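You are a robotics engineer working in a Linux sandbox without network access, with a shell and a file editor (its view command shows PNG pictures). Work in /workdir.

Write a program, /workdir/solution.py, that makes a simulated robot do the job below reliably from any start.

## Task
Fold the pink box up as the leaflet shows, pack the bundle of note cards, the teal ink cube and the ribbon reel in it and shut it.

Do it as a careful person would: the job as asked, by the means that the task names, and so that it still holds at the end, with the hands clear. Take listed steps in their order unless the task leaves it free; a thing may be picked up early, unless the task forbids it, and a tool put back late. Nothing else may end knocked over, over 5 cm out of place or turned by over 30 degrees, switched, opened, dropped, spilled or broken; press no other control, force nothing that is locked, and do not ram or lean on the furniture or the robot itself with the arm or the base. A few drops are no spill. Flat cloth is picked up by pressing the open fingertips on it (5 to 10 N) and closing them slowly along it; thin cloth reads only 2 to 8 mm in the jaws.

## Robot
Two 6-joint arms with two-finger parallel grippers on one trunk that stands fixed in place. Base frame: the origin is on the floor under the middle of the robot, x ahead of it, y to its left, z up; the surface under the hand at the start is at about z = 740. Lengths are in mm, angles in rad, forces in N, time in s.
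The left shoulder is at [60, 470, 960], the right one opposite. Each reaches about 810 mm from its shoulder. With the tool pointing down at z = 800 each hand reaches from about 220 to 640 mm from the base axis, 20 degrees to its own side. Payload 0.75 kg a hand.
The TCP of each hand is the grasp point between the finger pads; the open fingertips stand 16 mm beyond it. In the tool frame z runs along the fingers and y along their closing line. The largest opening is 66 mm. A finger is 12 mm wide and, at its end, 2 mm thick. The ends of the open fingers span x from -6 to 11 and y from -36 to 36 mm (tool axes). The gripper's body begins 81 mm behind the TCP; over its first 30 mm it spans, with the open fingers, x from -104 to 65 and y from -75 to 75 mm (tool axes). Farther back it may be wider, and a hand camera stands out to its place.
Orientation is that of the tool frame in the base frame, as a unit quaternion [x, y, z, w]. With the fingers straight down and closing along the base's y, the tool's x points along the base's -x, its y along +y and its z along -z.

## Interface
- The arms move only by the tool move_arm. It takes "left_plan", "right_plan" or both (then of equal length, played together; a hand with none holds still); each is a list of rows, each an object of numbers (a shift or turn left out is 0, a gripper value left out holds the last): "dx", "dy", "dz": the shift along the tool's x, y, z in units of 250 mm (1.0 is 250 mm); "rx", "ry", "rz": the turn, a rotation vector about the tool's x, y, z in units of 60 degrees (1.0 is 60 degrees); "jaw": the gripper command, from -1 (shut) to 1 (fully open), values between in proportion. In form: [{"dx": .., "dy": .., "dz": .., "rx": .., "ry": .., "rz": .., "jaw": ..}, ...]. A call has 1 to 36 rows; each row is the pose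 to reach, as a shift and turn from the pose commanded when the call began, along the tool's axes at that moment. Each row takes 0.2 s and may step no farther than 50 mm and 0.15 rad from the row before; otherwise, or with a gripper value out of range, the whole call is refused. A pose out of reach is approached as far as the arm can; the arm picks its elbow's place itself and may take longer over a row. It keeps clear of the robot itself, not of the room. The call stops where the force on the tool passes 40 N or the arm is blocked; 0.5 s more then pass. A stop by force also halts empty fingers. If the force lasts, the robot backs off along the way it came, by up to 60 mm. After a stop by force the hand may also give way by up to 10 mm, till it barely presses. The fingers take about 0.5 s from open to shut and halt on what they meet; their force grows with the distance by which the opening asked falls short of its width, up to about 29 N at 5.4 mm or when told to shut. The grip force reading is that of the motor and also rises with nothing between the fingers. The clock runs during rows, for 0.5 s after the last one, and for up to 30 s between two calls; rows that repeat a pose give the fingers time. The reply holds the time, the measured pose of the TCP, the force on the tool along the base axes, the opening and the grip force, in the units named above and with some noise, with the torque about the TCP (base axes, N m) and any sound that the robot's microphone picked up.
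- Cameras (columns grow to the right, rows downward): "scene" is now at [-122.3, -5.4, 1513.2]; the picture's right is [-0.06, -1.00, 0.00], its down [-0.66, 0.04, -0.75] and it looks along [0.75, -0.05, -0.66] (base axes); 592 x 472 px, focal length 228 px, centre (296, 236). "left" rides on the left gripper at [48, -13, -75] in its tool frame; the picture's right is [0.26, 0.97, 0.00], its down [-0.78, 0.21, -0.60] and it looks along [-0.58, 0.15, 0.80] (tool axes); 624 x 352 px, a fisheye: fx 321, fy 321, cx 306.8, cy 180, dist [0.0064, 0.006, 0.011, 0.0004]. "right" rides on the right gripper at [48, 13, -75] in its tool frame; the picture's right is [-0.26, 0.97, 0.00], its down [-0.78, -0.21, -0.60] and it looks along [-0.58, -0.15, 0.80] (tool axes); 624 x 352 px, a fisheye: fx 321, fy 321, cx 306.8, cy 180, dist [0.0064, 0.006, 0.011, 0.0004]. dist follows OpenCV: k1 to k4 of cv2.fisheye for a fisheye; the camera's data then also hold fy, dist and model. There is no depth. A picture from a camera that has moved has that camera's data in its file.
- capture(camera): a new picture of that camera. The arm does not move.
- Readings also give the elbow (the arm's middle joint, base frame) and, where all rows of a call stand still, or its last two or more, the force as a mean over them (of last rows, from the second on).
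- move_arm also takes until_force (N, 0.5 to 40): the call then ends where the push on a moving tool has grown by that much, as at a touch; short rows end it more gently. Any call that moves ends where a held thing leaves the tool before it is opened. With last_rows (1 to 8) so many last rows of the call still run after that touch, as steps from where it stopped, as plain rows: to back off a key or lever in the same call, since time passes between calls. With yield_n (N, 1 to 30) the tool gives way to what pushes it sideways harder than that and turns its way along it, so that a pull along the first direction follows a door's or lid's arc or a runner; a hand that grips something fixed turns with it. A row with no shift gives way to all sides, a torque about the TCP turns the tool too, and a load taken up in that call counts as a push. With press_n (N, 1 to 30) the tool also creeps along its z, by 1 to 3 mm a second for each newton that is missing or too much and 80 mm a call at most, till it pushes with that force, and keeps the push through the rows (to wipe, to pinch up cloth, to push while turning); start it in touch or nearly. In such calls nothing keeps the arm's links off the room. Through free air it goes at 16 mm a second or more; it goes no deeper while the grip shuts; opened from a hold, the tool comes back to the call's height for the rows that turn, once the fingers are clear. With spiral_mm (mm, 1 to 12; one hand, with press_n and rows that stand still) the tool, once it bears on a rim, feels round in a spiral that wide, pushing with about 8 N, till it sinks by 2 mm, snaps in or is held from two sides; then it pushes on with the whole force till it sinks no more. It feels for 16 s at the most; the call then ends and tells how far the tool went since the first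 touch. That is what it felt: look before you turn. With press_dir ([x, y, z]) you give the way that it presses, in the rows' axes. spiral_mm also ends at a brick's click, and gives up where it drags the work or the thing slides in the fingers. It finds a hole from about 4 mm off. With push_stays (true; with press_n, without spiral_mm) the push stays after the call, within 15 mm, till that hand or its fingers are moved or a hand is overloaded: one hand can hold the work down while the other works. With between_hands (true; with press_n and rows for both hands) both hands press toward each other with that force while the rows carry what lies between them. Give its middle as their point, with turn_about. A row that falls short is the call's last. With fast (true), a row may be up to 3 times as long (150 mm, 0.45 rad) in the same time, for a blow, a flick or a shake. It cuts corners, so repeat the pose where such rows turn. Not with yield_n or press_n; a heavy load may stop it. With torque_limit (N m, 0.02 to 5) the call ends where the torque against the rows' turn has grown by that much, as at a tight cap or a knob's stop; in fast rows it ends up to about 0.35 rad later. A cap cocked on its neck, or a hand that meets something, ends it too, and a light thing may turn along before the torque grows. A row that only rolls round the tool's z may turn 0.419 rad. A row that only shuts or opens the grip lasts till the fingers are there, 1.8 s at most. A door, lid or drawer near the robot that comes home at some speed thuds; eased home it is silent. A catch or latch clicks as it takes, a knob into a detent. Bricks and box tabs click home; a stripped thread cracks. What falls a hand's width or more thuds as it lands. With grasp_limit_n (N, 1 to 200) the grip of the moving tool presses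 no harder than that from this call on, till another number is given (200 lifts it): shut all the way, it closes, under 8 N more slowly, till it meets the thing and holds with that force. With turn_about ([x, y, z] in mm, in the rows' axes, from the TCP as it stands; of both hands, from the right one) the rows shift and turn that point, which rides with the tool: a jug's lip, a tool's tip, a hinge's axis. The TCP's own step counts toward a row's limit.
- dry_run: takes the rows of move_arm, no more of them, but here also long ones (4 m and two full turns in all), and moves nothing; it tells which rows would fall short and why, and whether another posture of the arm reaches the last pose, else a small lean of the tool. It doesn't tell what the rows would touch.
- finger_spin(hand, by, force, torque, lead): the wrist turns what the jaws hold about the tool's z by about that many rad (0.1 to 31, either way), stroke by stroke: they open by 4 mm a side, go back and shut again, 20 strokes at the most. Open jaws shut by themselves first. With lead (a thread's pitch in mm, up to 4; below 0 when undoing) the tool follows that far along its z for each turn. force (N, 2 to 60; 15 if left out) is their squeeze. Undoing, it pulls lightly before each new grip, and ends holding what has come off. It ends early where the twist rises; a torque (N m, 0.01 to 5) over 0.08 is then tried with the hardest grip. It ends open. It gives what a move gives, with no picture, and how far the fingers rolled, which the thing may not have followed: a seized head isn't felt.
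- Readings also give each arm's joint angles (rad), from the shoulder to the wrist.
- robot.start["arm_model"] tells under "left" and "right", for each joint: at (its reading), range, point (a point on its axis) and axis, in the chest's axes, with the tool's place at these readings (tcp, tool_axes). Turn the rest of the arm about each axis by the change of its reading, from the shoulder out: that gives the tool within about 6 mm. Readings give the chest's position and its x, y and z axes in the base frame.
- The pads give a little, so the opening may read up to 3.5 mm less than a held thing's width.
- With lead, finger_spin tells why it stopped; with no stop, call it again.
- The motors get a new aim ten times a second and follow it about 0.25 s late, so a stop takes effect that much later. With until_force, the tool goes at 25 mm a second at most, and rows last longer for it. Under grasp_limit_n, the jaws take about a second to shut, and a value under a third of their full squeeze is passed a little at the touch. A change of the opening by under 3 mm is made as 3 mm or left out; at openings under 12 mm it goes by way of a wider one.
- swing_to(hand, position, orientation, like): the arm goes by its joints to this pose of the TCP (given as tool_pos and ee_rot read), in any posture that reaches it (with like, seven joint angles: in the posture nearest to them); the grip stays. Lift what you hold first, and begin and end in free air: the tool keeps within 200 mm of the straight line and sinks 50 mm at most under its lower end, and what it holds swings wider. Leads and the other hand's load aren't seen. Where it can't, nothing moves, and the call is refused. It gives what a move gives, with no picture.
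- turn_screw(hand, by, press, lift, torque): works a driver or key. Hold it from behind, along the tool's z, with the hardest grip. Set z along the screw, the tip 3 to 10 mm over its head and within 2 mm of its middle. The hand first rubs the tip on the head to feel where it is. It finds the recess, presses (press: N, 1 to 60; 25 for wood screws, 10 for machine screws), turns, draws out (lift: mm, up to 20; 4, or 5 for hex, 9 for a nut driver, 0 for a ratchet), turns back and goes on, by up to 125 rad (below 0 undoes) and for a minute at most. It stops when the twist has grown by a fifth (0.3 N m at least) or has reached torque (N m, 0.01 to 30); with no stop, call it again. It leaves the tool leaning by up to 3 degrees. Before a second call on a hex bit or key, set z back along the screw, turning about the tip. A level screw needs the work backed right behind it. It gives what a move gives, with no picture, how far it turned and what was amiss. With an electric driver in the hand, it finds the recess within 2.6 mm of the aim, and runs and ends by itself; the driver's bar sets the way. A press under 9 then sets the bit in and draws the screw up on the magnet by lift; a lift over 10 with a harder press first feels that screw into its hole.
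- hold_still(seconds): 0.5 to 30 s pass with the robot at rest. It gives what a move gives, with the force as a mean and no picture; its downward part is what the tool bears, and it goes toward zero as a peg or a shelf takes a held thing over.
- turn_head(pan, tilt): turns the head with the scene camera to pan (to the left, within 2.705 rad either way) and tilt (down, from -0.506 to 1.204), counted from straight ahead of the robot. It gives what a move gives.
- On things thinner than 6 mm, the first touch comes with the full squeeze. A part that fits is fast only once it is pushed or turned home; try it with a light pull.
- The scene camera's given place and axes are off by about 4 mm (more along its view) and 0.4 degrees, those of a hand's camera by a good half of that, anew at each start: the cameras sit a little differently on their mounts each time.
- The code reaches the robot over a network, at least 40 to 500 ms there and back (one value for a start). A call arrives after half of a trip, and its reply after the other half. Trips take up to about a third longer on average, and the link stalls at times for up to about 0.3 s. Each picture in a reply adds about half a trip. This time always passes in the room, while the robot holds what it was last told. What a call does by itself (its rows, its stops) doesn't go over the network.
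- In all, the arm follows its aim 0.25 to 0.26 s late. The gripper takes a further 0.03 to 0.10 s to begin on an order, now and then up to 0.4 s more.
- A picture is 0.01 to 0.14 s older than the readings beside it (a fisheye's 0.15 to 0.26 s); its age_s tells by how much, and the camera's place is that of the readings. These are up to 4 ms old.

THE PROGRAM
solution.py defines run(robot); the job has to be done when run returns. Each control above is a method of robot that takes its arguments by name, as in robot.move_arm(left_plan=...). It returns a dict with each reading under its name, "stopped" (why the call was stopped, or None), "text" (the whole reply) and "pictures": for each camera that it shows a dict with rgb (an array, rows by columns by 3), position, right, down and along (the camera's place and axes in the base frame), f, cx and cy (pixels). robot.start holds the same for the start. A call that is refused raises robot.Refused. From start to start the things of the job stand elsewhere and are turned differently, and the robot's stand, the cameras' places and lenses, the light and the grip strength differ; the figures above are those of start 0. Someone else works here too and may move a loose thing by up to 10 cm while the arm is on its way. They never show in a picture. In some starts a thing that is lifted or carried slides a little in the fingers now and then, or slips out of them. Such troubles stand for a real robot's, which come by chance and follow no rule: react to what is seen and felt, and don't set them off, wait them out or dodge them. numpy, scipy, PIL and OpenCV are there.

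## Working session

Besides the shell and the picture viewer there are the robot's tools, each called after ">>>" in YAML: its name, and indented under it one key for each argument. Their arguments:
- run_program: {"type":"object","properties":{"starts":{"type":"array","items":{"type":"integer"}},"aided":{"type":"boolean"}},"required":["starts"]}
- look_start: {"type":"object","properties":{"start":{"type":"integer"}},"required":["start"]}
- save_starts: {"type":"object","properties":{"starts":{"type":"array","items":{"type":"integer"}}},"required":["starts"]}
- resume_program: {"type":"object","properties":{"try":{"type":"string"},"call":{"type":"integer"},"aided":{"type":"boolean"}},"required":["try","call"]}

Start 0 reads:
t: 0.0
left_tool_pos: [380.7, 229.9, 1003.3]
left_ee_rot: [0.001, 1.0, 0.004, -0.005]
left_wrist_force: [-0.3, -0.2, -0.2]
left_wrist_torque: [-0.03, -0.04, 0.02]
left_finger_gap: 65.9
left_gripper_force: 0.1
left_joint angles: [0.642, 0.161, 0.0, 1.555, 0.0, 1.44, 0.641]
left_elbow: [144.9, 405.9, 1247.0]
right_tool_pos: [347.9, -64.0, 1015.6]
right_ee_rot: [-0.002, 1.0, -0.005, -0.004]
right_wrist_force: [-0.3, -1.2, -0.1]
right_wrist_torque: [0.01, 0.0, -0.02]
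right_finger_gap: 65.9
right_gripper_force: 0.1
right_joint angles: [0.953, 0.525, 0.0, 0.962, 0.002, 1.67, 0.949]
right_elbow: [177.1, -305.0, 1189.8]
chest position: [0.0, 0.1, 960.1]
chest axes: [[1.0, 0.0, 0.0], [0.0, 1.0, 0.0], [0.0, 0.0, 1.0]]
head pan, tilt: [-0.063, 0.724]
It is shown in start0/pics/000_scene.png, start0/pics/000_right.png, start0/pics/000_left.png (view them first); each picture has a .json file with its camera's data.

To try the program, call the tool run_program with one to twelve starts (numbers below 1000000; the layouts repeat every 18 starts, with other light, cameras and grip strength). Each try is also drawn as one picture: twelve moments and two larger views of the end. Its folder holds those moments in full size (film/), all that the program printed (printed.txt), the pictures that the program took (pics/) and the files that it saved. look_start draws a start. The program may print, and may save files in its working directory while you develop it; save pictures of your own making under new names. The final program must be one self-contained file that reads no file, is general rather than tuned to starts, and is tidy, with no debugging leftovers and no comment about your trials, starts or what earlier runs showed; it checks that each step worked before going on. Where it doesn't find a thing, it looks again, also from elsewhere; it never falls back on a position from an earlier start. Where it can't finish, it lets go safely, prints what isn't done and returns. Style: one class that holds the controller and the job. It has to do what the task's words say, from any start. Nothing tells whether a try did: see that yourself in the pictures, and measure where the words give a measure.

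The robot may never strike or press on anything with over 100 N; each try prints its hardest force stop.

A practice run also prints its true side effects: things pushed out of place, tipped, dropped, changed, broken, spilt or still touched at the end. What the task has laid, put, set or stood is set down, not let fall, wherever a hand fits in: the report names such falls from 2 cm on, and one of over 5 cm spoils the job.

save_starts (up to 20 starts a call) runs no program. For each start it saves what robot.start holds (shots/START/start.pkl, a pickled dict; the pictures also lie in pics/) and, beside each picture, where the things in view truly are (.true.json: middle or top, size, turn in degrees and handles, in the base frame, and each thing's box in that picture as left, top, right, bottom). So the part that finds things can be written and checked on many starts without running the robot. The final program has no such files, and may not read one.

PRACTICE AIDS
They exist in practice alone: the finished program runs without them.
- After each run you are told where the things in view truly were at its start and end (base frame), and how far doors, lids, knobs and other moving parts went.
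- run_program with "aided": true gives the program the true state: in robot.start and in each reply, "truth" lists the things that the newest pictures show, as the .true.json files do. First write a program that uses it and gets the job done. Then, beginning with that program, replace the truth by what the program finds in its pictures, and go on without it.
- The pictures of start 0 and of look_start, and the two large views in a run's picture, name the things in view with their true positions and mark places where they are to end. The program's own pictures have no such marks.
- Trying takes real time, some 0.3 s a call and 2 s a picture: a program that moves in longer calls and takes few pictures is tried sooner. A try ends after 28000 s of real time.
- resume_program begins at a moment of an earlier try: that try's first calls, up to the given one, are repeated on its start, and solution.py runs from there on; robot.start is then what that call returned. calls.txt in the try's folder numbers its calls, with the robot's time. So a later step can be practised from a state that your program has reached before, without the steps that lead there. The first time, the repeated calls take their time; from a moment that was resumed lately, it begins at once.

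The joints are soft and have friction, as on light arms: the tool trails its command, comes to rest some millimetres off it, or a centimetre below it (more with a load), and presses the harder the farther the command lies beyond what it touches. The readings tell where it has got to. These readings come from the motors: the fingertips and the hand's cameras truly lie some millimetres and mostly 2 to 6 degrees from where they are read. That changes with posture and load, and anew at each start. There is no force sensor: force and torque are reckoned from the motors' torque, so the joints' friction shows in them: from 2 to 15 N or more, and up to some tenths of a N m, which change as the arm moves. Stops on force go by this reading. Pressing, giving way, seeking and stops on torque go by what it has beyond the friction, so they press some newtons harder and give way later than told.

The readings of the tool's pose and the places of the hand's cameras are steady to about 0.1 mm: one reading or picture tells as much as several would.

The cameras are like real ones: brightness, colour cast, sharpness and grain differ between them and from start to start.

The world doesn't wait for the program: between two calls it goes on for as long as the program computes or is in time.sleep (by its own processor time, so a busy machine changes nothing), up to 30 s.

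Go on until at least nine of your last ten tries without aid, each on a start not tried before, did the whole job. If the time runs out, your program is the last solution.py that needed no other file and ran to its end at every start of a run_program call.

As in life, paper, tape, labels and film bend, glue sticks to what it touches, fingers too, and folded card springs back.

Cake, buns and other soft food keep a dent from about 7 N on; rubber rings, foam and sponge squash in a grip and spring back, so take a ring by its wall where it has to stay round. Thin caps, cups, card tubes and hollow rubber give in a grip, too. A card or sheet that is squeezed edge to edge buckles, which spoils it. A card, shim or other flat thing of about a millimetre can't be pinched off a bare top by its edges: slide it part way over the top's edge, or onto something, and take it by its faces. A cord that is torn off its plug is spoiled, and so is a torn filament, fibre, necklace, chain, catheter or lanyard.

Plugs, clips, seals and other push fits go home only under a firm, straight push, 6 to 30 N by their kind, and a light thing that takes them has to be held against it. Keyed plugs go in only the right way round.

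```bash
cd /workdir; ls -laR . | head -50; nproc; free -g; python3 -V; pip list 2>/dev/null
```

```text
.:
total 16
drwxr-xr-x  4 agent agent 4096 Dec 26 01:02 .
drwxr-xr-x 22 root  root  4096 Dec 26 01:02 ..
drwxr-xr-x  2 agent agent 4096 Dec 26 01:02 pics
drwxr-xr-x  3 agent agent 4096 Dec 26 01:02 start0

./pics:
total 8
drwxr-xr-x 2 agent agent 4096 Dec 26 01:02 .
drwxr-xr-x 4 agent agent 4096 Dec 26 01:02 ..

./start0:
total 12
drwxr-xr-x 3 agent agent 4096 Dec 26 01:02 .
drwxr-xr-x 4 agent agent 4096 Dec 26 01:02 ..
drwxr-xr-x 2 agent agent 4096 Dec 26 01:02 pics

./start0/pics:
total 1036
drwxr-xr-x 2 agent agent   4096 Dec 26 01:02 .
drwxr-xr-x 3 agent agent   4096 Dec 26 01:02 ..
-rw-r--r-- 1 agent agent    268 Jan  1  1970 000_left.json
-rw-r--r-- 1 agent agent 276538 Jan  1  1970 000_left.png
-rw-r--r-- 1 agent agent    268 Jan  1  1970 000_right.json
-rw-r--r-- 1 agent agent 355132 Jan  1  1970 000_right.png
-rw-r--r-- 1 agent agent    196 Jan  1  1970 000_scene.json
-rw-r--r-- 1 agent agent 403711 Jan  1  1970 000_scene.png
2
               total        used        free      shared  buff/cache   available
Mem:               3           0           3           0           0           3
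Swap:              0           0           0
Python 3.13.15
```

View /workdir/start0/pics/000_scene.png

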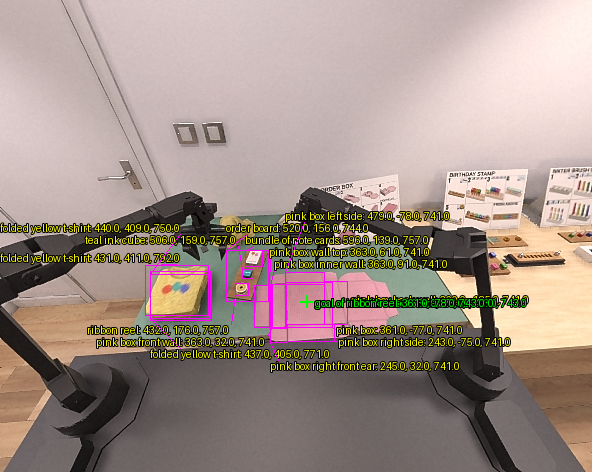

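View /workdir/start0/pics/000_right.png

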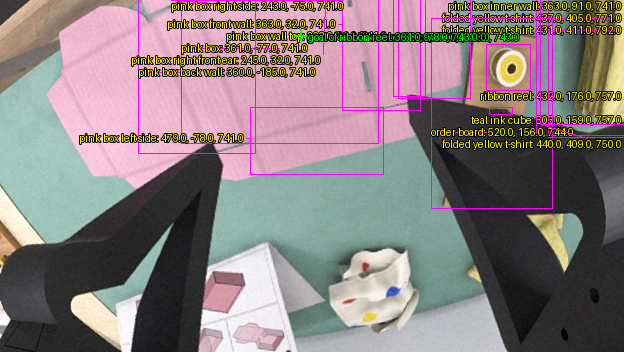

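View /workdir/start0/pics/000_left.png

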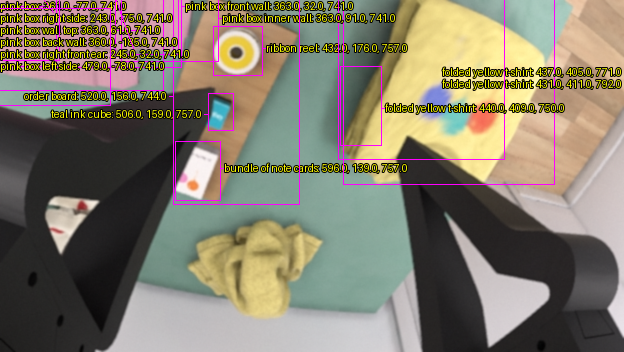

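>>> save_starts:
  starts: [0,1,2,3,4,5,6,7,8,9,10,11,12,13,14,15,16,17]

```text
shots/0: start.pkl, pics/000_scene.true.json, pics/000_right.true.json, pics/000_left.true.json
shots/1: start.pkl, pics/000_scene.true.json, pics/000_right.true.json, pics/000_left.true.json
shots/2: start.pkl, pics/000_scene.true.json, pics/000_right.true.json, pics/000_left.true.json
shots/3: start.pkl, pics/000_scene.true.json, pics/000_right.true.json, pics/000_left.true.json
shots/4: start.pkl, pics/000_scene.true.json, pics/000_right.true.json, pics/000_left.true.json
shots/5: start.pkl, pics/000_scene.true.json, pics/000_right.true.json, pics/000_left.true.json
shots/6: start.pkl, pics/000_scene.true.json, pics/000_right.true.json, pics/000_left.true.json
shots/7: start.pkl, pics/000_scene.true.json, pics/000_right.true.json, pics/000_left.true.json
shots/8: start.pkl, pics/000_scene.true.json, pics/000_right.true.json, pics/000_left.true.json
shots/9: start.pkl, pics/000_scene.true.json, pics/000_right.true.json, pics/000_left.true.json
shots/10: start.pkl, pics/000_scene.true.json, pics/000_right.true.json, pics/000_left.true.json
shots/11: start.pkl, pics/000_scene.true.json, pics/000_right.true.json, pics/000_left.true.json
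shots/12: start.pkl, pics/000_scene.true.json, pics/000_right.true.json, pics/000_left.true.json
shots/13: start.pkl, pics/000_scene.true.json, pics/000_right.true.json, pics/000_left.true.json
shots/14: start.pkl, pics/000_scene.true.json, pics/000_right.true.json, pics/000_left.true.json
shots/15: start.pkl, pics/000_scene.true.json, pics/000_right.true.json, pics/000_left.true.json
shots/16: start.pkl, pics/000_scene.true.json, pics/000_right.true.json, pics/000_left.true.json
shots/17: start.pkl, pics/000_scene.true.json, pics/000_right.true.json, pics/000_left.true.json
```

```bash
cd /workdir; cat start0/pics/*.json; python3 -c "
import numpy, scipy, cv2, PIL; print(numpy.__version__, scipy.__version__, cv2.__version__, PIL.__version__)"; python3 -c "import matplotlib" ; python3 -c "import mujoco"; which gcc g++
```

```text
{"position": [335.4, 216.8, 1079.6], "right": [-0.2542, 0.967, 0.0127], "down": [0.7831, 0.1982, 0.5895], "along": [0.5676, 0.1599, -0.8076], "f": 321.0, "cx": 306.8, "cy": 180.0, "fy": 321.0, "dist": [0.0064, 0.006, 0.011, 0.0004], "model": "fisheye", "age_s": 0.204}{"position": [301.4, -50.7, 1092.1], "right": [0.2532, 0.9673, -0.012], "down": [0.7817, -0.1972, 0.5917], "along": [0.57, -0.1592, -0.8061], "f": 321.0, "cx": 306.8, "cy": 180.0, "fy": 321.0, "dist": [0.0064, 0.006, 0.011, 0.0004], "model": "fisheye", "age_s": 0.189}{"position": [-122.3, -5.4, 1513.2], "right": [-0.0635, -0.998, 0.0], "down": [-0.6618, 0.0421, -0.7485], "along": [0.7469, -0.0475, -0.6632], "f": 228.4, "cx": 296.0, "cy": 236.0, "age_s": 0.026}2.3.5 1.16.1 4.12.0 12.3.0Traceback (most recent call last):
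  File "<string>", line 1, in <module>
    import matplotlib
ModuleNotFoundError: No module named 'matplotlib'
which: no gcc in (/usr/local/sbin:/usr/local/bin:/usr/sbin:/usr/bin:/sbin:/bin)
which: no g++ in (/usr/local/sbin:/usr/local/bin:/usr/sbin:/usr/bin:/sbin:/bin)
```

```bash
cd /workdir; ls -R shots/0; cat shots/0/pics/000_scene.true.json; echo; python3 -c "
import pickle
s=pickle.load(open('shots/0/start.pkl','rb'))
for k,v in s.items():
    if k=='pictures':
        for c,p in v.items(): print(c,{a:(b if a!='rgb' else b.shape) for a,b in p.items()})
    else: print(k,v)
"
```

```text
shots/0:
pics
start.pkl

shots/0/pics:
000_left.json
000_left.png
000_left.true.json
000_right.json
000_right.png
000_right.true.json
000_scene.json
000_scene.png
000_scene.true.json
{"time_s": 0.0, "things": [{"name": "pink box", "centre": [361.0, -77.0, 741.0], "size": [183.0, 163.0, 3.0], "yaw": 179.0, "tilt": 0, "foot_top_z": [740.0, 743.0], "box": [285, 282, 332, 327]}, {"name": "bundle of note cards", "centre": [596.0, 139.0, 757.0], "size": [52.0, 80.0, 16.0], "yaw": -103.0, "tilt": 0, "foot_top_z": [749.0, 765.0], "box": [245, 250, 262, 266]}, {"name": "pink box inside", "top": [361.0, -78.0, 743.0], "size": [156.0, 126.0], "yaw": 179.0}, {"name": "teal ink cube", "centre": [506.0, 159.0, 757.0], "size": [34.0, 34.0, 17.0], "yaw": -103.0, "tilt": 0, "foot_top_z": [749.0, 766.0], "box": [242, 269, 253, 278]}, {"name": "ribbon reel", "centre": [432.0, 176.0, 757.0], "size": [46.0, 46.0, 16.0], "yaw": -103.0, "tilt": 0, "foot_top_z": [749.0, 765.0], "box": [235, 283, 248, 295]}, {"name": "folded yellow t-shirt", "centre": [431.0, 411.0, 792.0], "size": [189.0, 229.0, 21.0], "yaw": -90.0, "tilt": 0, "foot_top_z": [782.0, 802.0], "box": [145, 265, 208, 315]}, {"name": "pink box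 front wall", "centre": [363.0, 32.0, 741.0], "moves": "turns", "axis": [1.0, -0.01, 0.0], "pivot": [362.0, 5.0, 741.0], "now": -0.0, "shut_open": [90.0, 0.0], "box": [271, 284, 286, 328]}, {"name": "pink box right side", "centre": [243.0, -75.0, 741.0], "moves": "turns", "axis": [0.01, 1.0, 0.0], "pivot": [270.0, -76.0, 741.0], "now": -0.0, "shut_open": [90.0, 0.0], "box": [287, 324, 334, 341]}, {"name": "folded yellow t-shirt", "centre": [437.0, 405.0, 771.0], "size": [189.0, 229.0, 21.0], "yaw": -89.0, "tilt": 0, "foot_top_z": [758.0, 783.0], "box": [150, 271, 210, 318]}, {"name": "pink box inner wall", "centre": [363.0, 91.0, 741.0], "handles": [[363.0, 109.0, 741.0]], "moves": "turns", "axis": [1.0, -0.01, 0.0], "pivot": [363.0, 65.0, 741.0], "now": -0.0, "shut_open": [90.0, 0.0], "box": [254, 285, 270, 327]}, {"name": "pink box wall top", "centre": [363.0, 61.0, 741.0], "moves": "turns", "axis": [1.0, -0.01, 0.0], "pivot": [363.0, 58.0, 741.0], "now": -0.0, "shut_open": [90.0, 0.0], "box": [269, 285, 272, 327]}, {"name": "order board", "centre": [520.0, 156.0, 744.0], "size": [100.0, 260.0, 9.0], "yaw": -103.0, "tilt": 0, "foot_top_z": [740.0, 749.0], "box": [226, 250, 268, 301]}, {"name": "pink box back wall", "centre": [360.0, -185.0, 741.0], "moves": "turns", "axis": [-1.0, 0.01, 0.0], "pivot": [360.0, -158.0, 741.0], "now": -0.0, "shut_open": [90.0, 0.0], "box": [324, 281, 347, 324]}, {"name": "pink box right front ear", "centre": [245.0, 32.0, 741.0], "handles": [[249.0, 55.0, 741.0]], "moves": "turns", "axis": [1.0, -0.01, 0.0], "pivot": [243.0, 3.0, 741.0], "now": -0.0, "shut_open": [90.0, 0.0], "box": [270, 327, 287, 342]}, {"name": "pink box left side", "centre": [479.0, -78.0, 741.0], "moves": "turns", "axis": [-0.01, -1.0, 0.0], "pivot": [453.0, -78.0, 741.0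], "now": -0.0, "shut_open": [90.0, 0.0], "box": [285, 272, 324, 284]}, {"name": "folded yellow t-shirt", "centre": [440.0, 409.0, 750.0], "size": [189.0, 229.0, 21.0], "yaw": -91.0, "tilt": 0, "foot_top_z": [738.0, 762.0], "box": [150, 274, 211, 320]}]}
stopped None
text t: 0.0
left_tool_pos: [380.7, 229.9, 1003.3]
left_ee_rot: [0.001, 1.0, 0.004, -0.005]
left_wrist_force: [-0.3, -0.2, -0.2]
left_wrist_torque: [-0.03, -0.04, 0.02]
left_finger_gap: 65.9
left_gripper_force: 0.1
left_joint angles: [0.642, 0.161, 0.0, 1.555, 0.0, 1.44, 0.641]
left_elbow: [144.9, 405.9, 1247.0]
right_tool_pos: [347.9, -64.0, 1015.6]
right_ee_rot: [-0.002, 1.0, -0.005, -0.004]
right_wrist_force: [-0.3, -1.2, -0.1]
right_wrist_torque: [0.01, 0.0, -0.02]
right_finger_gap: 65.9
right_gripper_force: 0.1
right_joint angles: [0.953, 0.525, 0.0, 0.962, 0.002, 1.67, 0.949]
right_elbow: [177.1, -305.0, 1189.8]
chest position: [0.0, 0.1, 960.1]
chest axes: [[1.0, 0.0, 0.0], [0.0, 1.0, 0.0], [0.0, 0.0, 1.0]]
head pan, tilt: [-0.063, 0.724]
t 0.0
left_tool_pos [380.7, 229.9, 1003.3]
left_ee_rot [0.001, 1.0, 0.004, -0.005]
left_wrist_force [-0.3, -0.2, -0.2]
left_wrist_torque [-0.03, -0.04, 0.02]
left_finger_gap 65.9
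left_gripper_force 0.1
left_joint angles [0.642, 0.161, 0.0, 1.555, 0.0, 1.44, 0.641]
left_elbow [144.9, 405.9, 1247.0]
right_tool_pos [347.9, -64.0, 1015.6]
right_ee_rot [-0.002, 1.0, -0.005, -0.004]
right_wrist_force [-0.3, -1.2, -0.1]
right_wrist_torque [0.01, 0.0, -0.02]
right_finger_gap 65.9
right_gripper_force 0.1
right_joint angles [0.953, 0.525, 0.0, 0.962, 0.002, 1.67, 0.949]
right_elbow [177.1, -305.0, 1189.8]
chest position [0.0, 0.1, 960.1]
chest axes [[1.0, 0.0, 0.0], [0.0, 1.0, 0.0], [0.0, 0.0, 1.0]]
head pan, tilt [-0.063, 0.724]
scene {'position': array([-122.3,   -5.4, 1513.2]), 'right': array([-0.0635, -0.998 ,  0.    ]), 'down': array([-0.6618,  0.0421, -0.7485]), 'along': array([ 0.7469, -0.0475, -0.6632]), 'f': 228.4, 'cx': 296.0, 'cy': 236.0, 'age_s': 0.026, 'rgb': (472, 592, 3)}
right {'position': array([ 301.4,  -50.7, 1092.1]), 'right': array([ 0.2532,  0.9673, -0.012 ]), 'down': array([ 0.7817, -0.1972,  0.5917]), 'along': array([ 0.57  , -0.1592, -0.8061]), 'f': 321.0, 'cx': 306.8, 'cy': 180.0, 'fy': 321.0, 'dist': array([0.0064, 0.006 , 0.011 , 0.0004]), 'model': 'fisheye', 'age_s': 0.189, 'rgb': (352, 624, 3)}
left {'position': array([ 335.4,  216.8, 1079.6]), 'right': array([-0.2542,  0.967 ,  0.0127]), 'down': array([0.7831, 0.1982, 0.5895]), 'along': array([ 0.5676,  0.1599, -0.8076]), 'f': 321.0, 'cx': 306.8, 'cy': 180.0, 'fy': 321.0, 'dist': array([0.0064, 0.006 , 0.011 , 0.0004]), 'model': 'fisheye', 'age_s': 0.204, 'rgb': (352, 624, 3)}
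arm_model {'left': {'at': [0.64228, 0.1604, 0.0, 1.55579, 0.00017, 1.44042, 0.64036], 'range': [[-3.05433, 3.05433], [-1.81514, 1.22173], [0.0, 0.0], [0.03491, 3.10669], [-3.05433, 3.05433], [-1.8326, 2.19911], [-3.05433, 3.05433]], 'point': [[60.0, 470.0, -48.0], [60.0, 470.0, 0.0], [60.0, 470.0, 0.0], [145.4, 406.1, 286.6], [303.9, 287.5, 257.6], [383.1, 228.3, 243.1], [381.9, 229.2, 138.4]], 'axis': [[0.0, 0.0, -1.0], [0.599, 0.8007, 0.0], [0.0, 0.0, 0.0], [0.599, 0.8007, 0.0], [-0.7923, 0.5927, 0.1449], [0.599, 0.8007, -0.0001], [0.0121, -0.0089, 0.9999]], 'slides': [False, False, False, False, False, False, False], 'tcp': [380.8, 230.1, 43.4], 'tool_axes': [[-0.9999, 0.0011, 0.0113], [0.0012, 1.0, 0.0089], [-0.0113, 0.0089, -0.9999]]}, 'right': {'at': [0.95365, 0.52465, 0.0, 0.96098, 0.00105, 1.67045, 0.94963], 'range': [[-3.05433, 3.05433], [-1.81514, 1.22173], [0.0, 0.0], [0.03491, 3.10669], [-3.05433, 3.05433], [-1.8326, 2.19911], [-3.05433, 3.05433]], 'point': [[60.0, -470.0, -48.1], [60.0, -470.0, 0.0], [60.0, -470.0, 0.0], [176.8, -305.4, 229.8], [292.1, -142.9, 246.9], [349.8, -61.7, 255.4], [348.8, -62.8, 150.6]], 'axis': [[0.0, 0.0, 1.0], [-0.8155, 0.5787, 0.0], [0.0, 0.0, 0.0], [-0.8155, 0.5787, 0.0], [0.5766, 0.8126, 0.0851], [-0.8156, 0.5786, 0.0011], [-0.0092, -0.0111, -0.9999]], 'slides': [False, False, False, False, False, False, False], 'tcp': [348.0, -63.9, 55.6], 'tool_axes': [[-1.0, -0.0032, 0.0084], [-0.0033, 0.9999, -0.0111], [-0.0084, -0.0111, -0.9999]]}}
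```

```bash
cd /workdir; mkdir -p dev/v; cat > dev/mont.py <<'E'
import sys, cv2, numpy as np
def montage(files, out, cols=3, scale=1.0, label=True):
    ims=[]
    for f in files:
        im=cv2.imread(f) if isinstance(f,str) else f
        if scale!=1: im=cv2.resize(im,None,fx=scale,fy=scale,interpolation=cv2.INTER_CUBIC if scale>1 else cv2.INTER_AREA)
        im=im.copy()
        if label and isinstance(f,str): cv2.putText(im,f[-28:],(3,12),0,0.4,(0,255,255),1)
        ims.append(im)
    h=max(i.shape[0] for i in ims); w=max(i.shape[1] for i in ims)
    rows=(len(ims)+cols-1)//cols
    M=np.zeros((rows*h,cols*w,3),np.uint8)
    for k,i in enumerate(ims):
        M[k//cols*h:k//cols*h+i.shape[0],k%cols*w:k%cols*w+i.shape[1]]=i
    cv2.imwrite(out,M)
if __name__=='__main__':
    montage(sys.argv[4:],sys.argv[1],int(sys.argv[2]),float(sys.argv[3]))
E
python3 - <<'E'
import sys; sys.path.insert(0,'dev')
from mont import *
ims=[cv2.resize(cv2.imread(f'shots/{i}/pics/000_scene.png')[150:400,110:490],None,fx=1.6,fy=1.6,interpolation=cv2.INTER_CUBIC) for i in range(18)]
montage(ims[:9],'dev/v/a.png',3); montage(ims[9:],'dev/v/b.png',3)
import json
for i in range(18):
    t=json.load(open(f'shots/{i}/pics/000_scene.true.json'))['things']
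    print(i, [(x['name'],x['centre'],x.get('size'),x.get('yaw')) for x in t if x['name'] in('pink box','order board')])
    print('    ',[(x['name'][:6],x['centre'],x.get('size'),x.get('yaw')) for x in t if x['name'] in('bundle of note cards','teal ink cube','ribbon reel')])
    print('    ',set(x['name'] for x in t if not x['name'].startswith(('pink','order','bundle','teal','ribbon'))))
E
```

```text
0 [('pink box', [361.0, -77.0, 741.0], [183.0, 163.0, 3.0], 179.0), ('order board', [520.0, 156.0, 744.0], [100.0, 260.0, 9.0], -103.0)]
     [('bundle', [596.0, 139.0, 757.0], [52.0, 80.0, 16.0], -103.0), ('teal i', [506.0, 159.0, 757.0], [34.0, 34.0, 17.0], -103.0), ('ribbon', [432.0, 176.0, 757.0], [46.0, 46.0, 16.0], -103.0)]
     {'folded yellow t-shirt'}
1 [('pink box', [363.0, -120.0, 741.0], [183.0, 163.0, 3.0], -170.0)]
     [('bundle', [412.0, 209.0, 757.0], [52.0, 80.0, 16.0], 92.0), ('teal i', [504.0, 212.0, 757.0], [34.0, 34.0, 17.0], 92.0), ('ribbon', [580.0, 215.0, 757.0], [46.0, 46.0, 16.0], 92.0)]
     set()
2 [('pink box', [440.0, -148.0, 741.0], [183.0, 163.0, 3.0], 170.0), ('order board', [414.0, 123.0, 744.0], [100.0, 260.0, 9.0], 89.0)]
     [('bundle', [336.0, 123.0, 757.0], [52.0, 80.0, 16.0], 89.0), ('teal i', [428.0, 122.0, 757.0], [34.0, 34.0, 17.0], 89.0), ('ribbon', [504.0, 122.0, 757.0], [46.0, 46.0, 16.0], 89.0)]
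     set()
3 [('pink box', [428.0, -132.0, 741.0], [183.0, 163.0, 3.0], -168.0), ('order board', [514.0, 123.0, 744.0], [100.0, 260.0, 9.0], 70.0)]
     [('bundle', [440.0, 149.0, 757.0], [52.0, 80.0, 16.0], 70.0), ('teal i', [527.0, 118.0, 757.0], [34.0, 34.0, 17.0], 70.0), ('ribbon', [598.0, 92.0, 757.0], [46.0, 46.0, 16.0], 70.0)]
     {'folded yellow t-shirt'}
4 [('pink box', [409.0, -77.0, 741.0], [183.0, 163.0, 3.0], -179.0), ('order board', [425.0, 235.0, 744.0], [100.0, 260.0, 9.0], 105.0)]
     [('bundle', [350.0, 214.0, 757.0], [52.0, 80.0, 16.0], 105.0), ('teal i', [439.0, 238.0, 757.0], [34.0, 34.0, 17.0], 105.0), ('ribbon', [512.0, 258.0, 757.0], [46.0, 46.0, 16.0], 105.0)]
     {'folded yellow t-shirt'}
5 [('pink box', [409.0, -114.0, 741.0], [183.0, 163.0, 3.0], -176.0), ('order board', [383.0, 158.0, 744.0], [100.0, 260.0, 9.0], -86.0)]
     [('bundle', [460.0, 163.0, 757.0], [52.0, 80.0, 16.0], -86.0), ('teal i', [369.0, 157.0, 757.0], [34.0, 34.0, 17.0], -86.0), ('ribbon', [293.0, 151.0, 757.0], [46.0, 46.0, 16.0], -86.0)]
     {'folded yellow t-shirt'}
6 [('pink box', [356.0, -197.0, 741.0], [183.0, 163.0, 3.0], -149.0)]
     [('bundle', [551.0, 75.0, 757.0], [52.0, 80.0, 16.0], -119.0), ('teal i', [471.0, 120.0, 757.0], [34.0, 34.0, 17.0], -119.0), ('ribbon', [404.0, 157.0, 757.0], [46.0, 46.0, 16.0], -119.0)]
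     set()
7 [('pink box', [353.0, -170.0, 741.0], [183.0, 163.0, 3.0], -180.0)]
     [('bundle', [556.0, 158.0, 757.0], [52.0, 80.0, 16.0], -77.0), ('teal i', [467.0, 137.0, 757.0], [34.0, 34.0, 17.0], -77.0), ('ribbon', [393.0, 119.0, 757.0], [46.0, 46.0, 16.0], -77.0)]
     set()
8 [('pink box', [418.0, -72.0, 741.0], [183.0, 163.0, 3.0], 173.0), ('order board', [411.0, 220.0, 744.0], [100.0, 260.0, 9.0], -92.0)]
     [('bundle', [489.0, 217.0, 757.0], [52.0, 80.0, 16.0], -92.0), ('teal i', [397.0, 220.0, 757.0], [34.0, 34.0, 17.0], -92.0), ('ribbon', [321.0, 222.0, 757.0], [46.0, 46.0, 16.0], -92.0)]
     {'folded yellow t-shirt'}
9 [('pink box', [447.0, -171.0, 741.0], [183.0, 163.0, 3.0], -166.0), ('order board', [415.0, 170.0, 744.0], [100.0, 260.0, 9.0], -89.0)]
     [('bundle', [493.0, 171.0, 757.0], [52.0, 80.0, 16.0], -89.0), ('teal i', [401.0, 170.0, 757.0], [34.0, 34.0, 17.0], -89.0), ('ribbon', [325.0, 169.0, 757.0], [46.0, 46.0, 16.0], -89.0)]
     {'folded yellow t-shirt'}
10 [('pink box', [367.0, -301.0, 741.0], [183.0, 163.0, 3.0], 176.0), ('order board', [395.0, 78.0, 744.0], [100.0, 260.0, 9.0], -86.0)]
     [('bundle', [473.0, 83.0, 757.0], [52.0, 80.0, 16.0], -86.0), ('teal i', [381.0, 77.0, 757.0], [34.0, 34.0, 17.0], -86.0), ('ribbon', [305.0, 71.0, 757.0], [46.0, 46.0, 16.0], -86.0)]
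     {'folded yellow t-shirt'}
11 [('pink box', [363.0, -128.0, 741.0], [183.0, 163.0, 3.0], -166.0), ('order board', [469.0, 181.0, 744.0], [100.0, 260.0, 9.0], -107.0)]
     [('bundle', [544.0, 159.0, 757.0], [52.0, 80.0, 16.0], -107.0), ('teal i', [456.0, 185.0, 757.0], [34.0, 34.0, 17.0], -107.0), ('ribbon', [383.0, 207.0, 757.0], [46.0, 46.0, 16.0], -107.0)]
     {'folded yellow t-shirt'}
12 [('pink box', [354.0, 5.0, 741.0], [183.0, 163.0, 3.0], -156.0)]
     [('bundle', [514.0, 237.0, 757.0], [52.0, 80.0, 16.0], -111.0), ('teal i', [428.0, 270.0, 757.0], [34.0, 34.0, 17.0], -111.0), ('ribbon', [357.0, 297.0, 757.0], [46.0, 46.0, 16.0], -111.0)]
     {'folded yellow t-shirt'}
13 [('pink box', [381.0, -105.0, 741.0], [183.0, 163.0, 3.0], 169.0), ('order board', [412.0, 187.0, 744.0], [100.0, 260.0, 9.0], 107.0)]
     [('bundle', [337.0, 164.0, 757.0], [52.0, 80.0, 16.0], 107.0), ('teal i', [425.0, 191.0, 757.0], [34.0, 34.0, 17.0], 107.0), ('ribbon', [498.0, 214.0, 757.0], [46.0, 46.0, 16.0], 107.0)]
     {'folded yellow t-shirt'}
14 [('pink box', [453.0, -196.0, 741.0], [183.0, 163.0, 3.0], -169.0), ('order board', [401.0, 141.0, 744.0], [100.0, 260.0, 9.0], -88.0)]
     [('bundle', [479.0, 143.0, 757.0], [52.0, 80.0, 16.0], -88.0), ('teal i', [387.0, 140.0, 757.0], [34.0, 34.0, 17.0], -88.0), ('ribbon', [311.0, 137.0, 757.0], [46.0, 46.0, 16.0], -88.0)]
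     {'folded yellow t-shirt'}
15 [('pink box', [379.0, -216.0, 741.0], [183.0, 163.0, 3.0], 151.0), ('order board', [438.0, 103.0, 744.0], [100.0, 260.0, 9.0], -95.0)]
     [('bundle', [515.0, 97.0, 757.0], [52.0, 80.0, 16.0], -95.0), ('teal i', [424.0, 105.0, 757.0], [34.0, 34.0, 17.0], -95.0), ('ribbon', [348.0, 111.0, 757.0], [46.0, 46.0, 16.0], -95.0)]
     {'folded yellow t-shirt'}
16 [('pink box', [421.0, -158.0, 741.0], [183.0, 163.0, 3.0], 178.0), ('order board', [478.0, 127.0, 744.0], [100.0, 260.0, 9.0], -91.0)]
     [('bundle', [556.0, 126.0, 757.0], [52.0, 80.0, 16.0], -91.0), ('teal i', [464.0, 127.0, 757.0], [34.0, 34.0, 17.0], -91.0), ('ribbon', [388.0, 128.0, 757.0], [46.0, 46.0, 16.0], -91.0)]
     {'folded yellow t-shirt'}
17 [('pink box', [456.0, -221.0, 741.0], [183.0, 163.0, 3.0], -167.0), ('order board', [419.0, 133.0, 744.0], [100.0, 260.0, 9.0], -107.0)]
     [('bundle', [494.0, 110.0, 757.0], [52.0, 80.0, 16.0], -107.0), ('teal i', [406.0, 137.0, 757.0], [34.0, 34.0, 17.0], -107.0), ('ribbon', [333.0, 159.0, 757.0], [46.0, 46.0, 16.0], -107.0)]
     {'folded yellow t-shirt'}
```

View /workdir/dev/v/a.png

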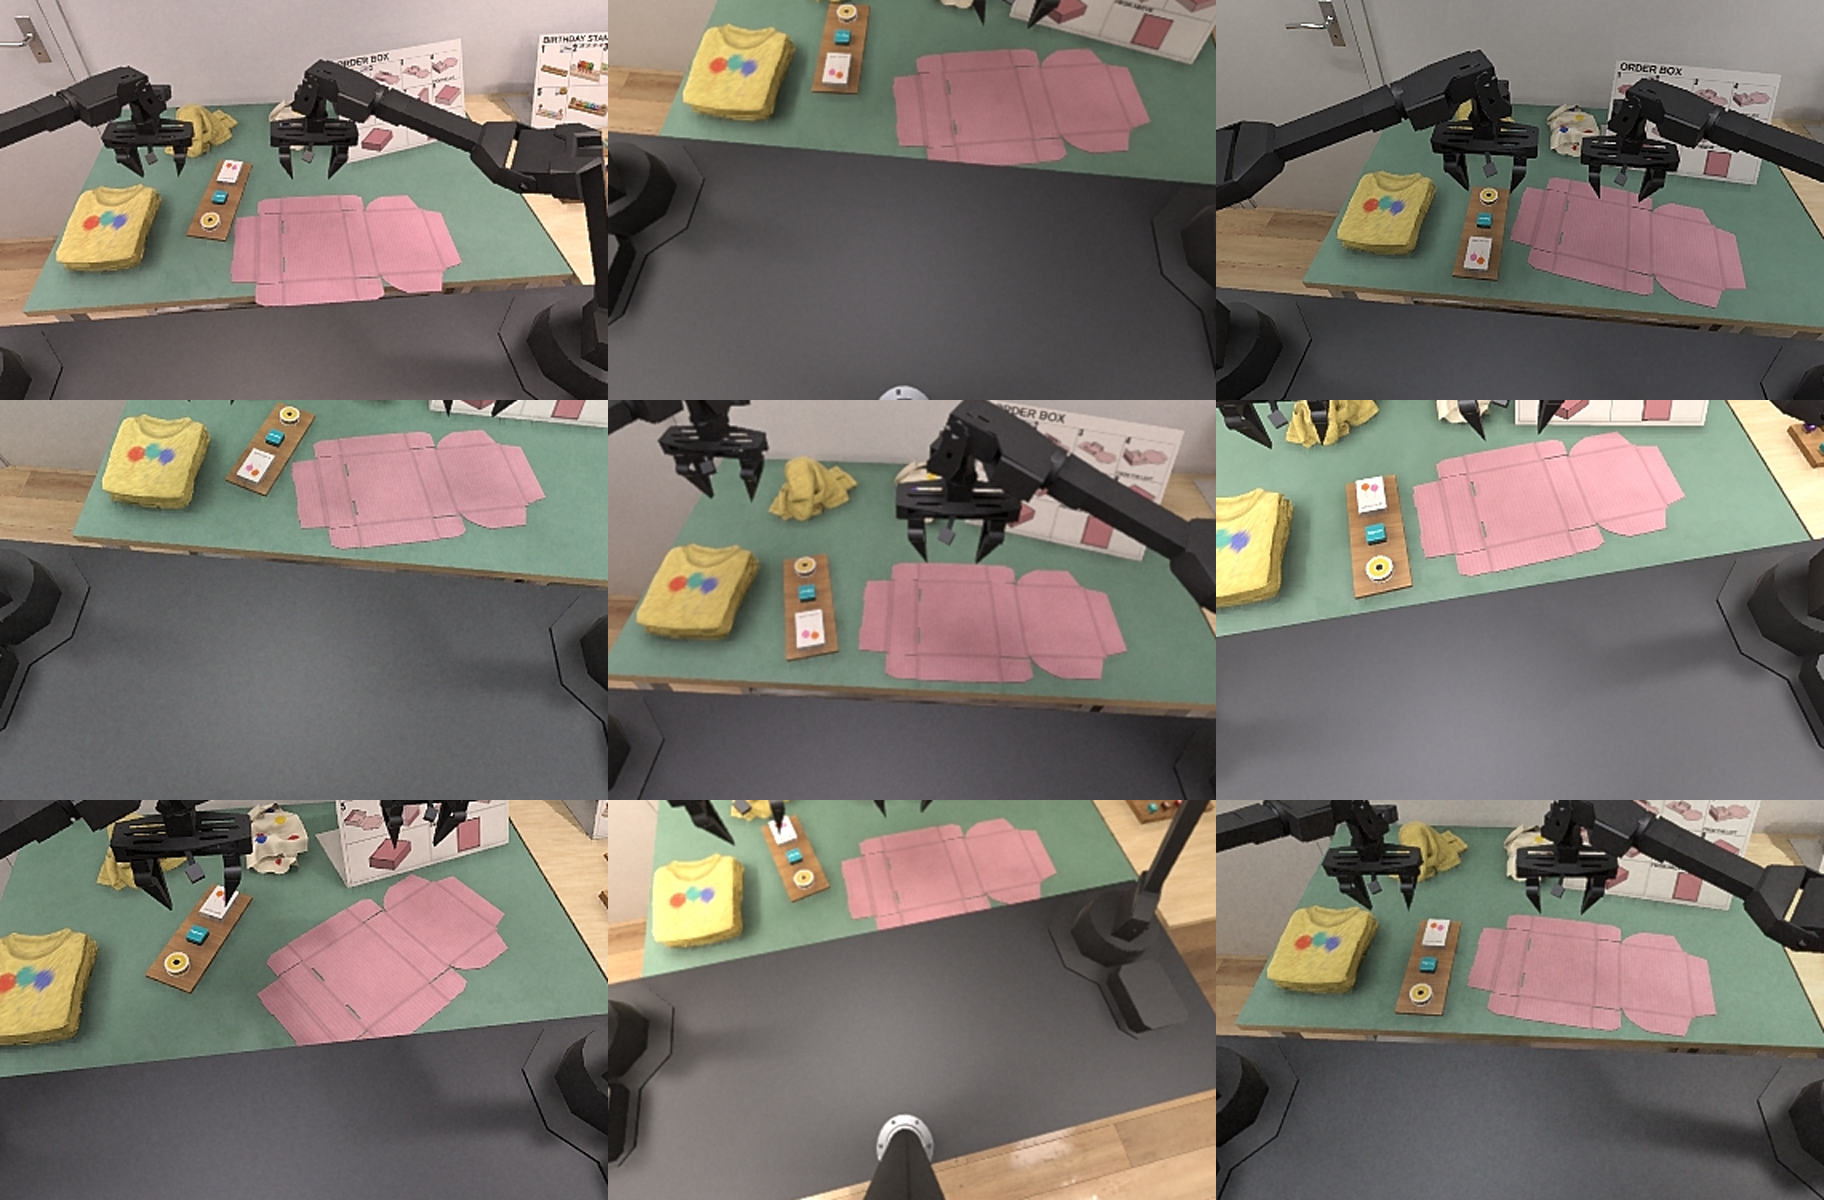

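View /workdir/dev/v/b.png

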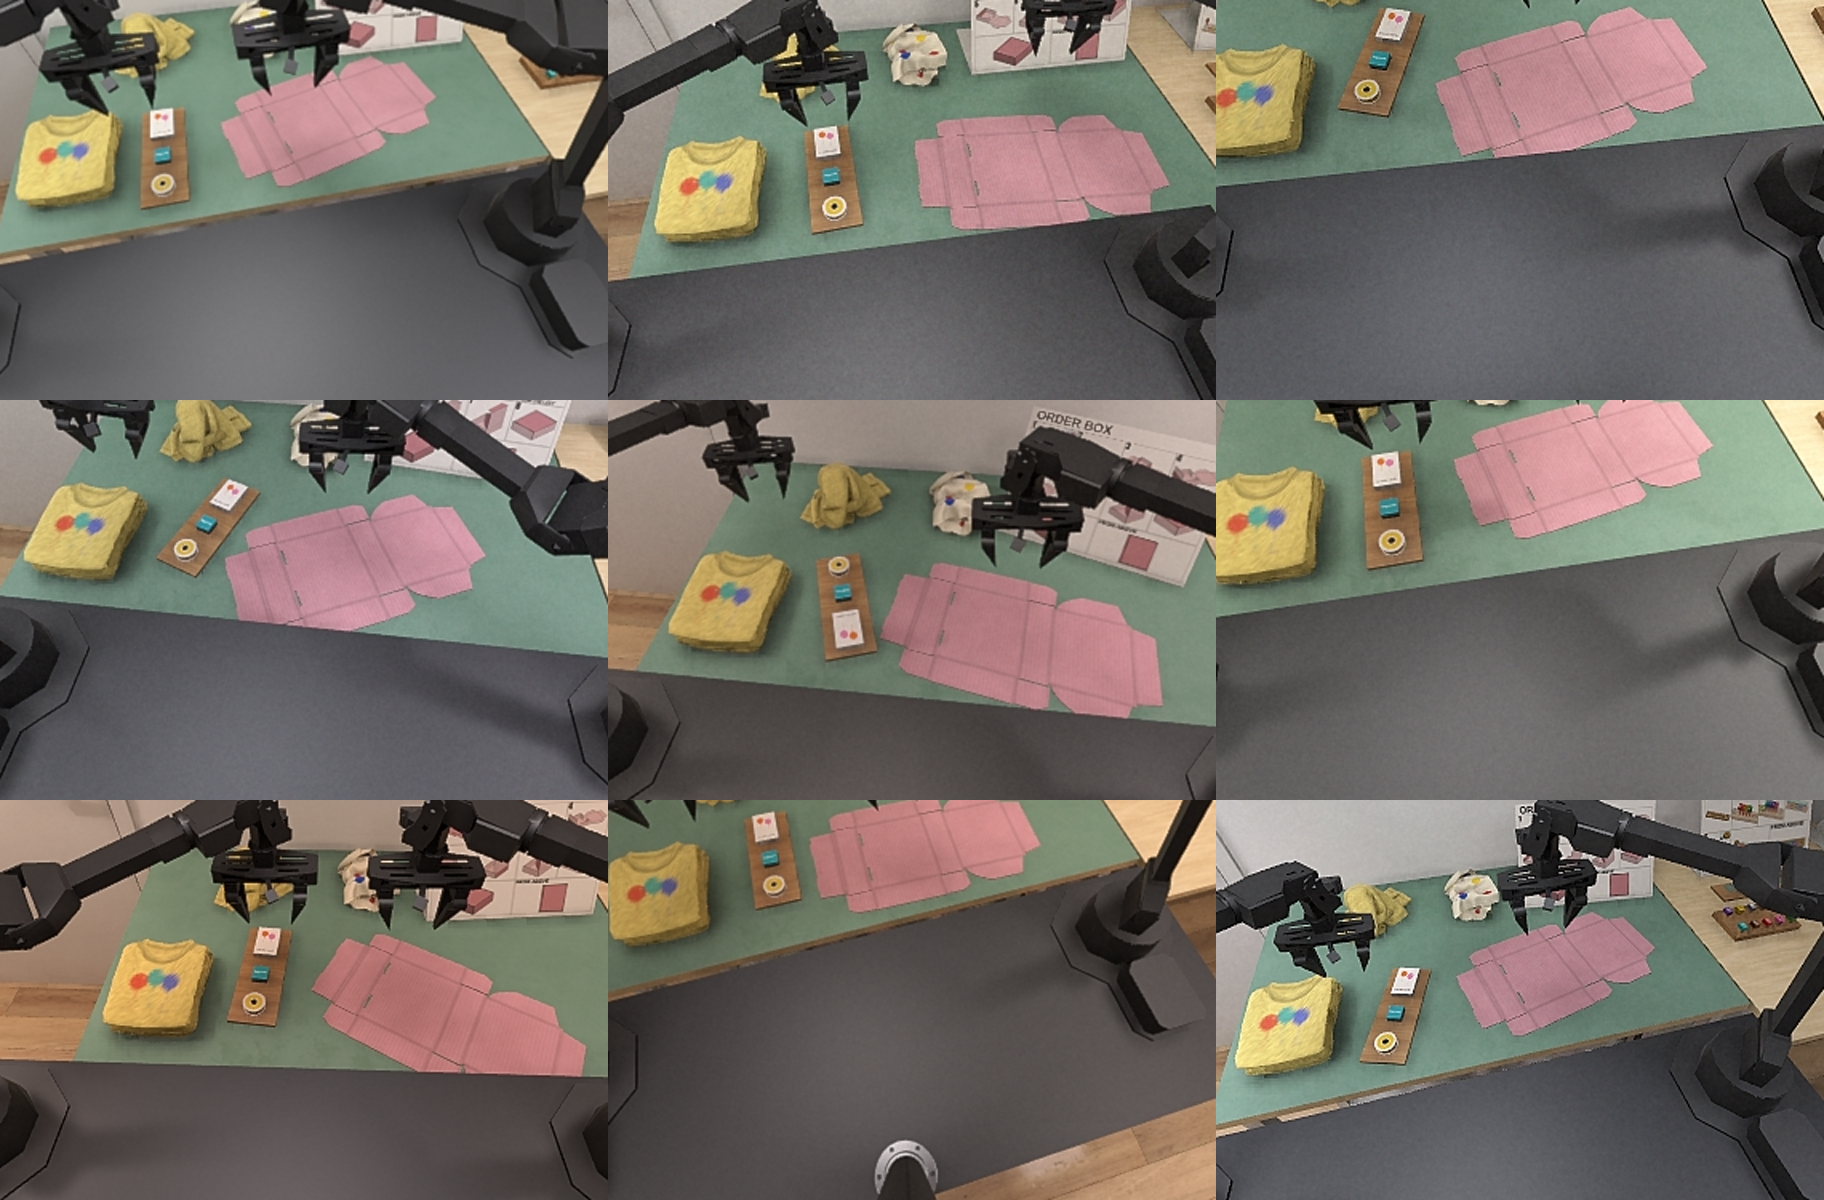

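```bash
cd /workdir; python3 - <<'E'
import json,glob,numpy as np
seen={}
for i in range(18):
  for f in glob.glob(f'shots/{i}/pics/*.true.json'):
    t=json.load(open(f))['things']
    for x in t:
        seen.setdefault(x['name'],[]).append((i,x))
for k,v in seen.items():
    print(k,len(v),sorted(set(a for a,_ in v)))
    x=dict(v[0][1]); x.pop('box',None); print('   ',v[0][0],x)
E
```

```text
pink box 54 [0, 1, 2, 3, 4, 5, 6, 7, 8, 9, 10, 11, 12, 13, 14, 15, 16, 17]
    0 {'name': 'pink box', 'centre': [361.0, -77.0, 741.0], 'size': [183.0, 163.0, 3.0], 'yaw': 179.0, 'tilt': 0, 'foot_top_z': [740.0, 743.0]}
bundle of note cards 54 [0, 1, 2, 3, 4, 5, 6, 7, 8, 9, 10, 11, 12, 13, 14, 15, 16, 17]
    0 {'name': 'bundle of note cards', 'centre': [596.0, 139.0, 757.0], 'size': [52.0, 80.0, 16.0], 'yaw': -103.0, 'tilt': 0, 'foot_top_z': [749.0, 765.0]}
pink box inside 54 [0, 1, 2, 3, 4, 5, 6, 7, 8, 9, 10, 11, 12, 13, 14, 15, 16, 17]
    0 {'name': 'pink box inside', 'top': [361.0, -78.0, 743.0], 'size': [156.0, 126.0], 'yaw': 179.0}
teal ink cube 54 [0, 1, 2, 3, 4, 5, 6, 7, 8, 9, 10, 11, 12, 13, 14, 15, 16, 17]
    0 {'name': 'teal ink cube', 'centre': [506.0, 159.0, 757.0], 'size': [34.0, 34.0, 17.0], 'yaw': -103.0, 'tilt': 0, 'foot_top_z': [749.0, 766.0]}
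ribbon reel 54 [0, 1, 2, 3, 4, 5, 6, 7, 8, 9, 10, 11, 12, 13, 14, 15, 16, 17]
    0 {'name': 'ribbon reel', 'centre': [432.0, 176.0, 757.0], 'size': [46.0, 46.0, 16.0], 'yaw': -103.0, 'tilt': 0, 'foot_top_z': [749.0, 765.0]}
folded yellow t-shirt 99 [0, 3, 4, 5, 8, 9, 10, 11, 12, 13, 14, 15, 16, 17]
    0 {'name': 'folded yellow t-shirt', 'centre': [431.0, 411.0, 792.0], 'size': [189.0, 229.0, 21.0], 'yaw': -90.0, 'tilt': 0, 'foot_top_z': [782.0, 802.0]}
pink box front wall 51 [0, 1, 2, 4, 5, 6, 7, 8, 9, 10, 11, 12, 13, 14, 15, 16, 17]
    0 {'name': 'pink box front wall', 'centre': [363.0, 32.0, 741.0], 'moves': 'turns', 'axis': [1.0, -0.01, 0.0], 'pivot': [362.0, 5.0, 741.0], 'now': -0.0, 'shut_open': [90.0, 0.0]}
pink box right side 51 [0, 1, 2, 3, 4, 5, 6, 7, 8, 9, 11, 12, 13, 14, 15, 16, 17]
    0 {'name': 'pink box right side', 'centre': [243.0, -75.0, 741.0], 'moves': 'turns', 'axis': [0.01, 1.0, 0.0], 'pivot': [270.0, -76.0, 741.0], 'now': -0.0, 'shut_open': [90.0, 0.0]}
pink box inner wall 45 [0, 1, 2, 3, 4, 5, 7, 8, 9, 10, 11, 14, 15, 16, 17]
    0 {'name': 'pink box inner wall', 'centre': [363.0, 91.0, 741.0], 'handles': [[363.0, 109.0, 741.0]], 'moves': 'turns', 'axis': [1.0, -0.01, 0.0], 'pivot': [363.0, 65.0, 741.0], 'now': -0.0, 'shut_open': [90.0, 0.0]}
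pink box wall top 48 [0, 1, 2, 4, 5, 7, 8, 9, 10, 11, 12, 13, 14, 15, 16, 17]
    0 {'name': 'pink box wall top', 'centre': [363.0, 61.0, 741.0], 'moves': 'turns', 'axis': [1.0, -0.01, 0.0], 'pivot': [363.0, 58.0, 741.0], 'now': -0.0, 'shut_open': [90.0, 0.0]}
order board 42 [0, 2, 3, 4, 5, 8, 9, 10, 11, 13, 14, 15, 16, 17]
    0 {'name': 'order board', 'centre': [520.0, 156.0, 744.0], 'size': [100.0, 260.0, 9.0], 'yaw': -103.0, 'tilt': 0, 'foot_top_z': [740.0, 749.0]}
pink box back wall 48 [0, 1, 2, 3, 4, 6, 7, 8, 10, 11, 12, 13, 14, 15, 16, 17]
    0 {'name': 'pink box back wall', 'centre': [360.0, -185.0, 741.0], 'moves': 'turns', 'axis': [-1.0, 0.01, 0.0], 'pivot': [360.0, -158.0, 741.0], 'now': -0.0, 'shut_open': [90.0, 0.0]}
pink box right front ear 45 [0, 1, 2, 4, 5, 7, 8, 9, 11, 12, 13, 14, 15, 16, 17]
    0 {'name': 'pink box right front ear', 'centre': [245.0, 32.0, 741.0], 'handles': [[249.0, 55.0, 741.0]], 'moves': 'turns', 'axis': [1.0, -0.01, 0.0], 'pivot': [243.0, 3.0, 741.0], 'now': -0.0, 'shut_open': [90.0, 0.0]}
pink box left side 36 [0, 1, 2, 6, 7, 8, 10, 11, 12, 13, 14, 15]
    0 {'name': 'pink box left side', 'centre': [479.0, -78.0, 741.0], 'moves': 'turns', 'axis': [-0.01, -1.0, 0.0], 'pivot': [453.0, -78.0, 741.0], 'now': -0.0, 'shut_open': [90.0, 0.0]}
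pink box right back ear 48 [1, 2, 3, 4, 5, 6, 7, 8, 9, 11, 12, 13, 14, 15, 16, 17]
    1 {'name': 'pink box right back ear', 'centre': [266.0, -247.0, 741.0], 'handles': [[275.0, -269.0, 741.0]], 'moves': 'turns', 'axis': [-0.98, -0.18, 0.0], 'pivot': [260.0, -218.0, 741.0], 'now': 0.0, 'shut_open': [90.0, 0.0]}
pink box left front ear 24 [1, 5, 6, 7, 9, 10, 11, 12]
    1 {'name': 'pink box left front ear', 'centre': [460.0, 7.0, 741.0], 'handles': [[446.0, 27.0, 741.0]], 'moves': 'turns', 'axis': [0.98, 0.18, 0.0], 'pivot': [466.0, -22.0, 741.0], 'now': -0.0, 'shut_open': [90.0, 0.0]}
pink box left back ear 18 [1, 3, 6, 7, 10, 12]
    1 {'name': 'pink box left back ear', 'centre': [499.0, -205.0, 741.0], 'handles': [[492.0, -229.0, 741.0]], 'moves': 'turns', 'axis': [-0.98, -0.18, 0.0], 'pivot': [494.0, -176.0, 741.0], 'now': 0.0, 'shut_open': [90.0, 0.0]}
pink box lid 18 [1, 2, 3, 6, 7, 10]
    1 {'name': 'pink box lid', 'centre': [401.0, -328.0, 741.0], 'moves': 'turns', 'axis': [-0.98, -0.18, 0.0], 'pivot': [387.0, -253.0, 741.0], 'now': 0.0, 'shut_open': [90.0, 0.0]}
pink box right lid wing 12 [2, 3, 6, 14]
    2 {'name': 'pink box right lid wing', 'centre': [297.0, -341.0, 741.0], 'handles': [[279.0, -350.0, 741.0]], 'moves': 'turns', 'axis': [0.18, 0.98, 0.0], 'pivot': [318.0, -341.0, 741.0], 'now': 0.0, 'shut_open': [90.0, 0.0]}
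pink box left lid wing 6 [6, 10]
    6 {'name': 'pink box left lid wing', 'centre': [559.0, -325.0, 741.0], 'handles': [[580.0, -328.0, 741.0]], 'moves': 'turns', 'axis': [0.52, -0.86, 0.0], 'pivot': [540.0, -333.0, 741.0], 'now': 0.0, 'shut_open': [90.0, 0.0]}
pink box lid flap 3 [6]
    6 {'name': 'pink box lid flap', 'centre': [517.0, -462.0, 741.0], 'handles': [[524.0, -475.0, 741.0]], 'moves': 'turns', 'axis': [-0.86, -0.52, 0.0], 'pivot': [505.0, -444.0, 741.0], 'now': 0.0, 'shut_open': [90.0, 0.0]}
```

>>> look_start:
  start: 4

```text
t: 0.0
left_tool_pos: [413.9, 313.7, 1056.8]
left_ee_rot: [0.0, 1.0, 0.003, -0.004]
left_wrist_force: [-0.8, 0.7, 0.3]
left_wrist_torque: [-0.03, 0.02, -0.03]
left_finger_gap: 66.0
left_gripper_force: 0.0
left_joint angles: [0.415, 0.099, 0.0, 1.457, 0.0, 1.595, 0.415]
left_elbow: [141.9, 434.2, 1252.8]
right_tool_pos: [286.8, -42.5, 1070.4]
right_ee_rot: [-0.001, 1.0, -0.005, -0.003]
right_wrist_force: [-0.6, -0.2, -0.1]
right_wrist_torque: [-0.03, 0.0, 0.0]
right_finger_gap: 66.0
right_gripper_force: 0.0
right_joint angles: [1.084, 0.499, 0.0, 0.817, 0.0, 1.838, 1.08]
right_elbow: [152.1, -297.0, 1195.2]
chest position: [-0.1, 0.1, 959.8]
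chest axes: [[1.0, 0.0, 0.0], [0.0, 1.0, 0.0], [0.0, 0.0, 1.0]]
head pan, tilt: [0.04, 0.787]
pictures: runs/002_start4/pics/000_scene.png, runs/002_start4/pics/000_right.png, runs/002_start4/pics/000_left.png
```

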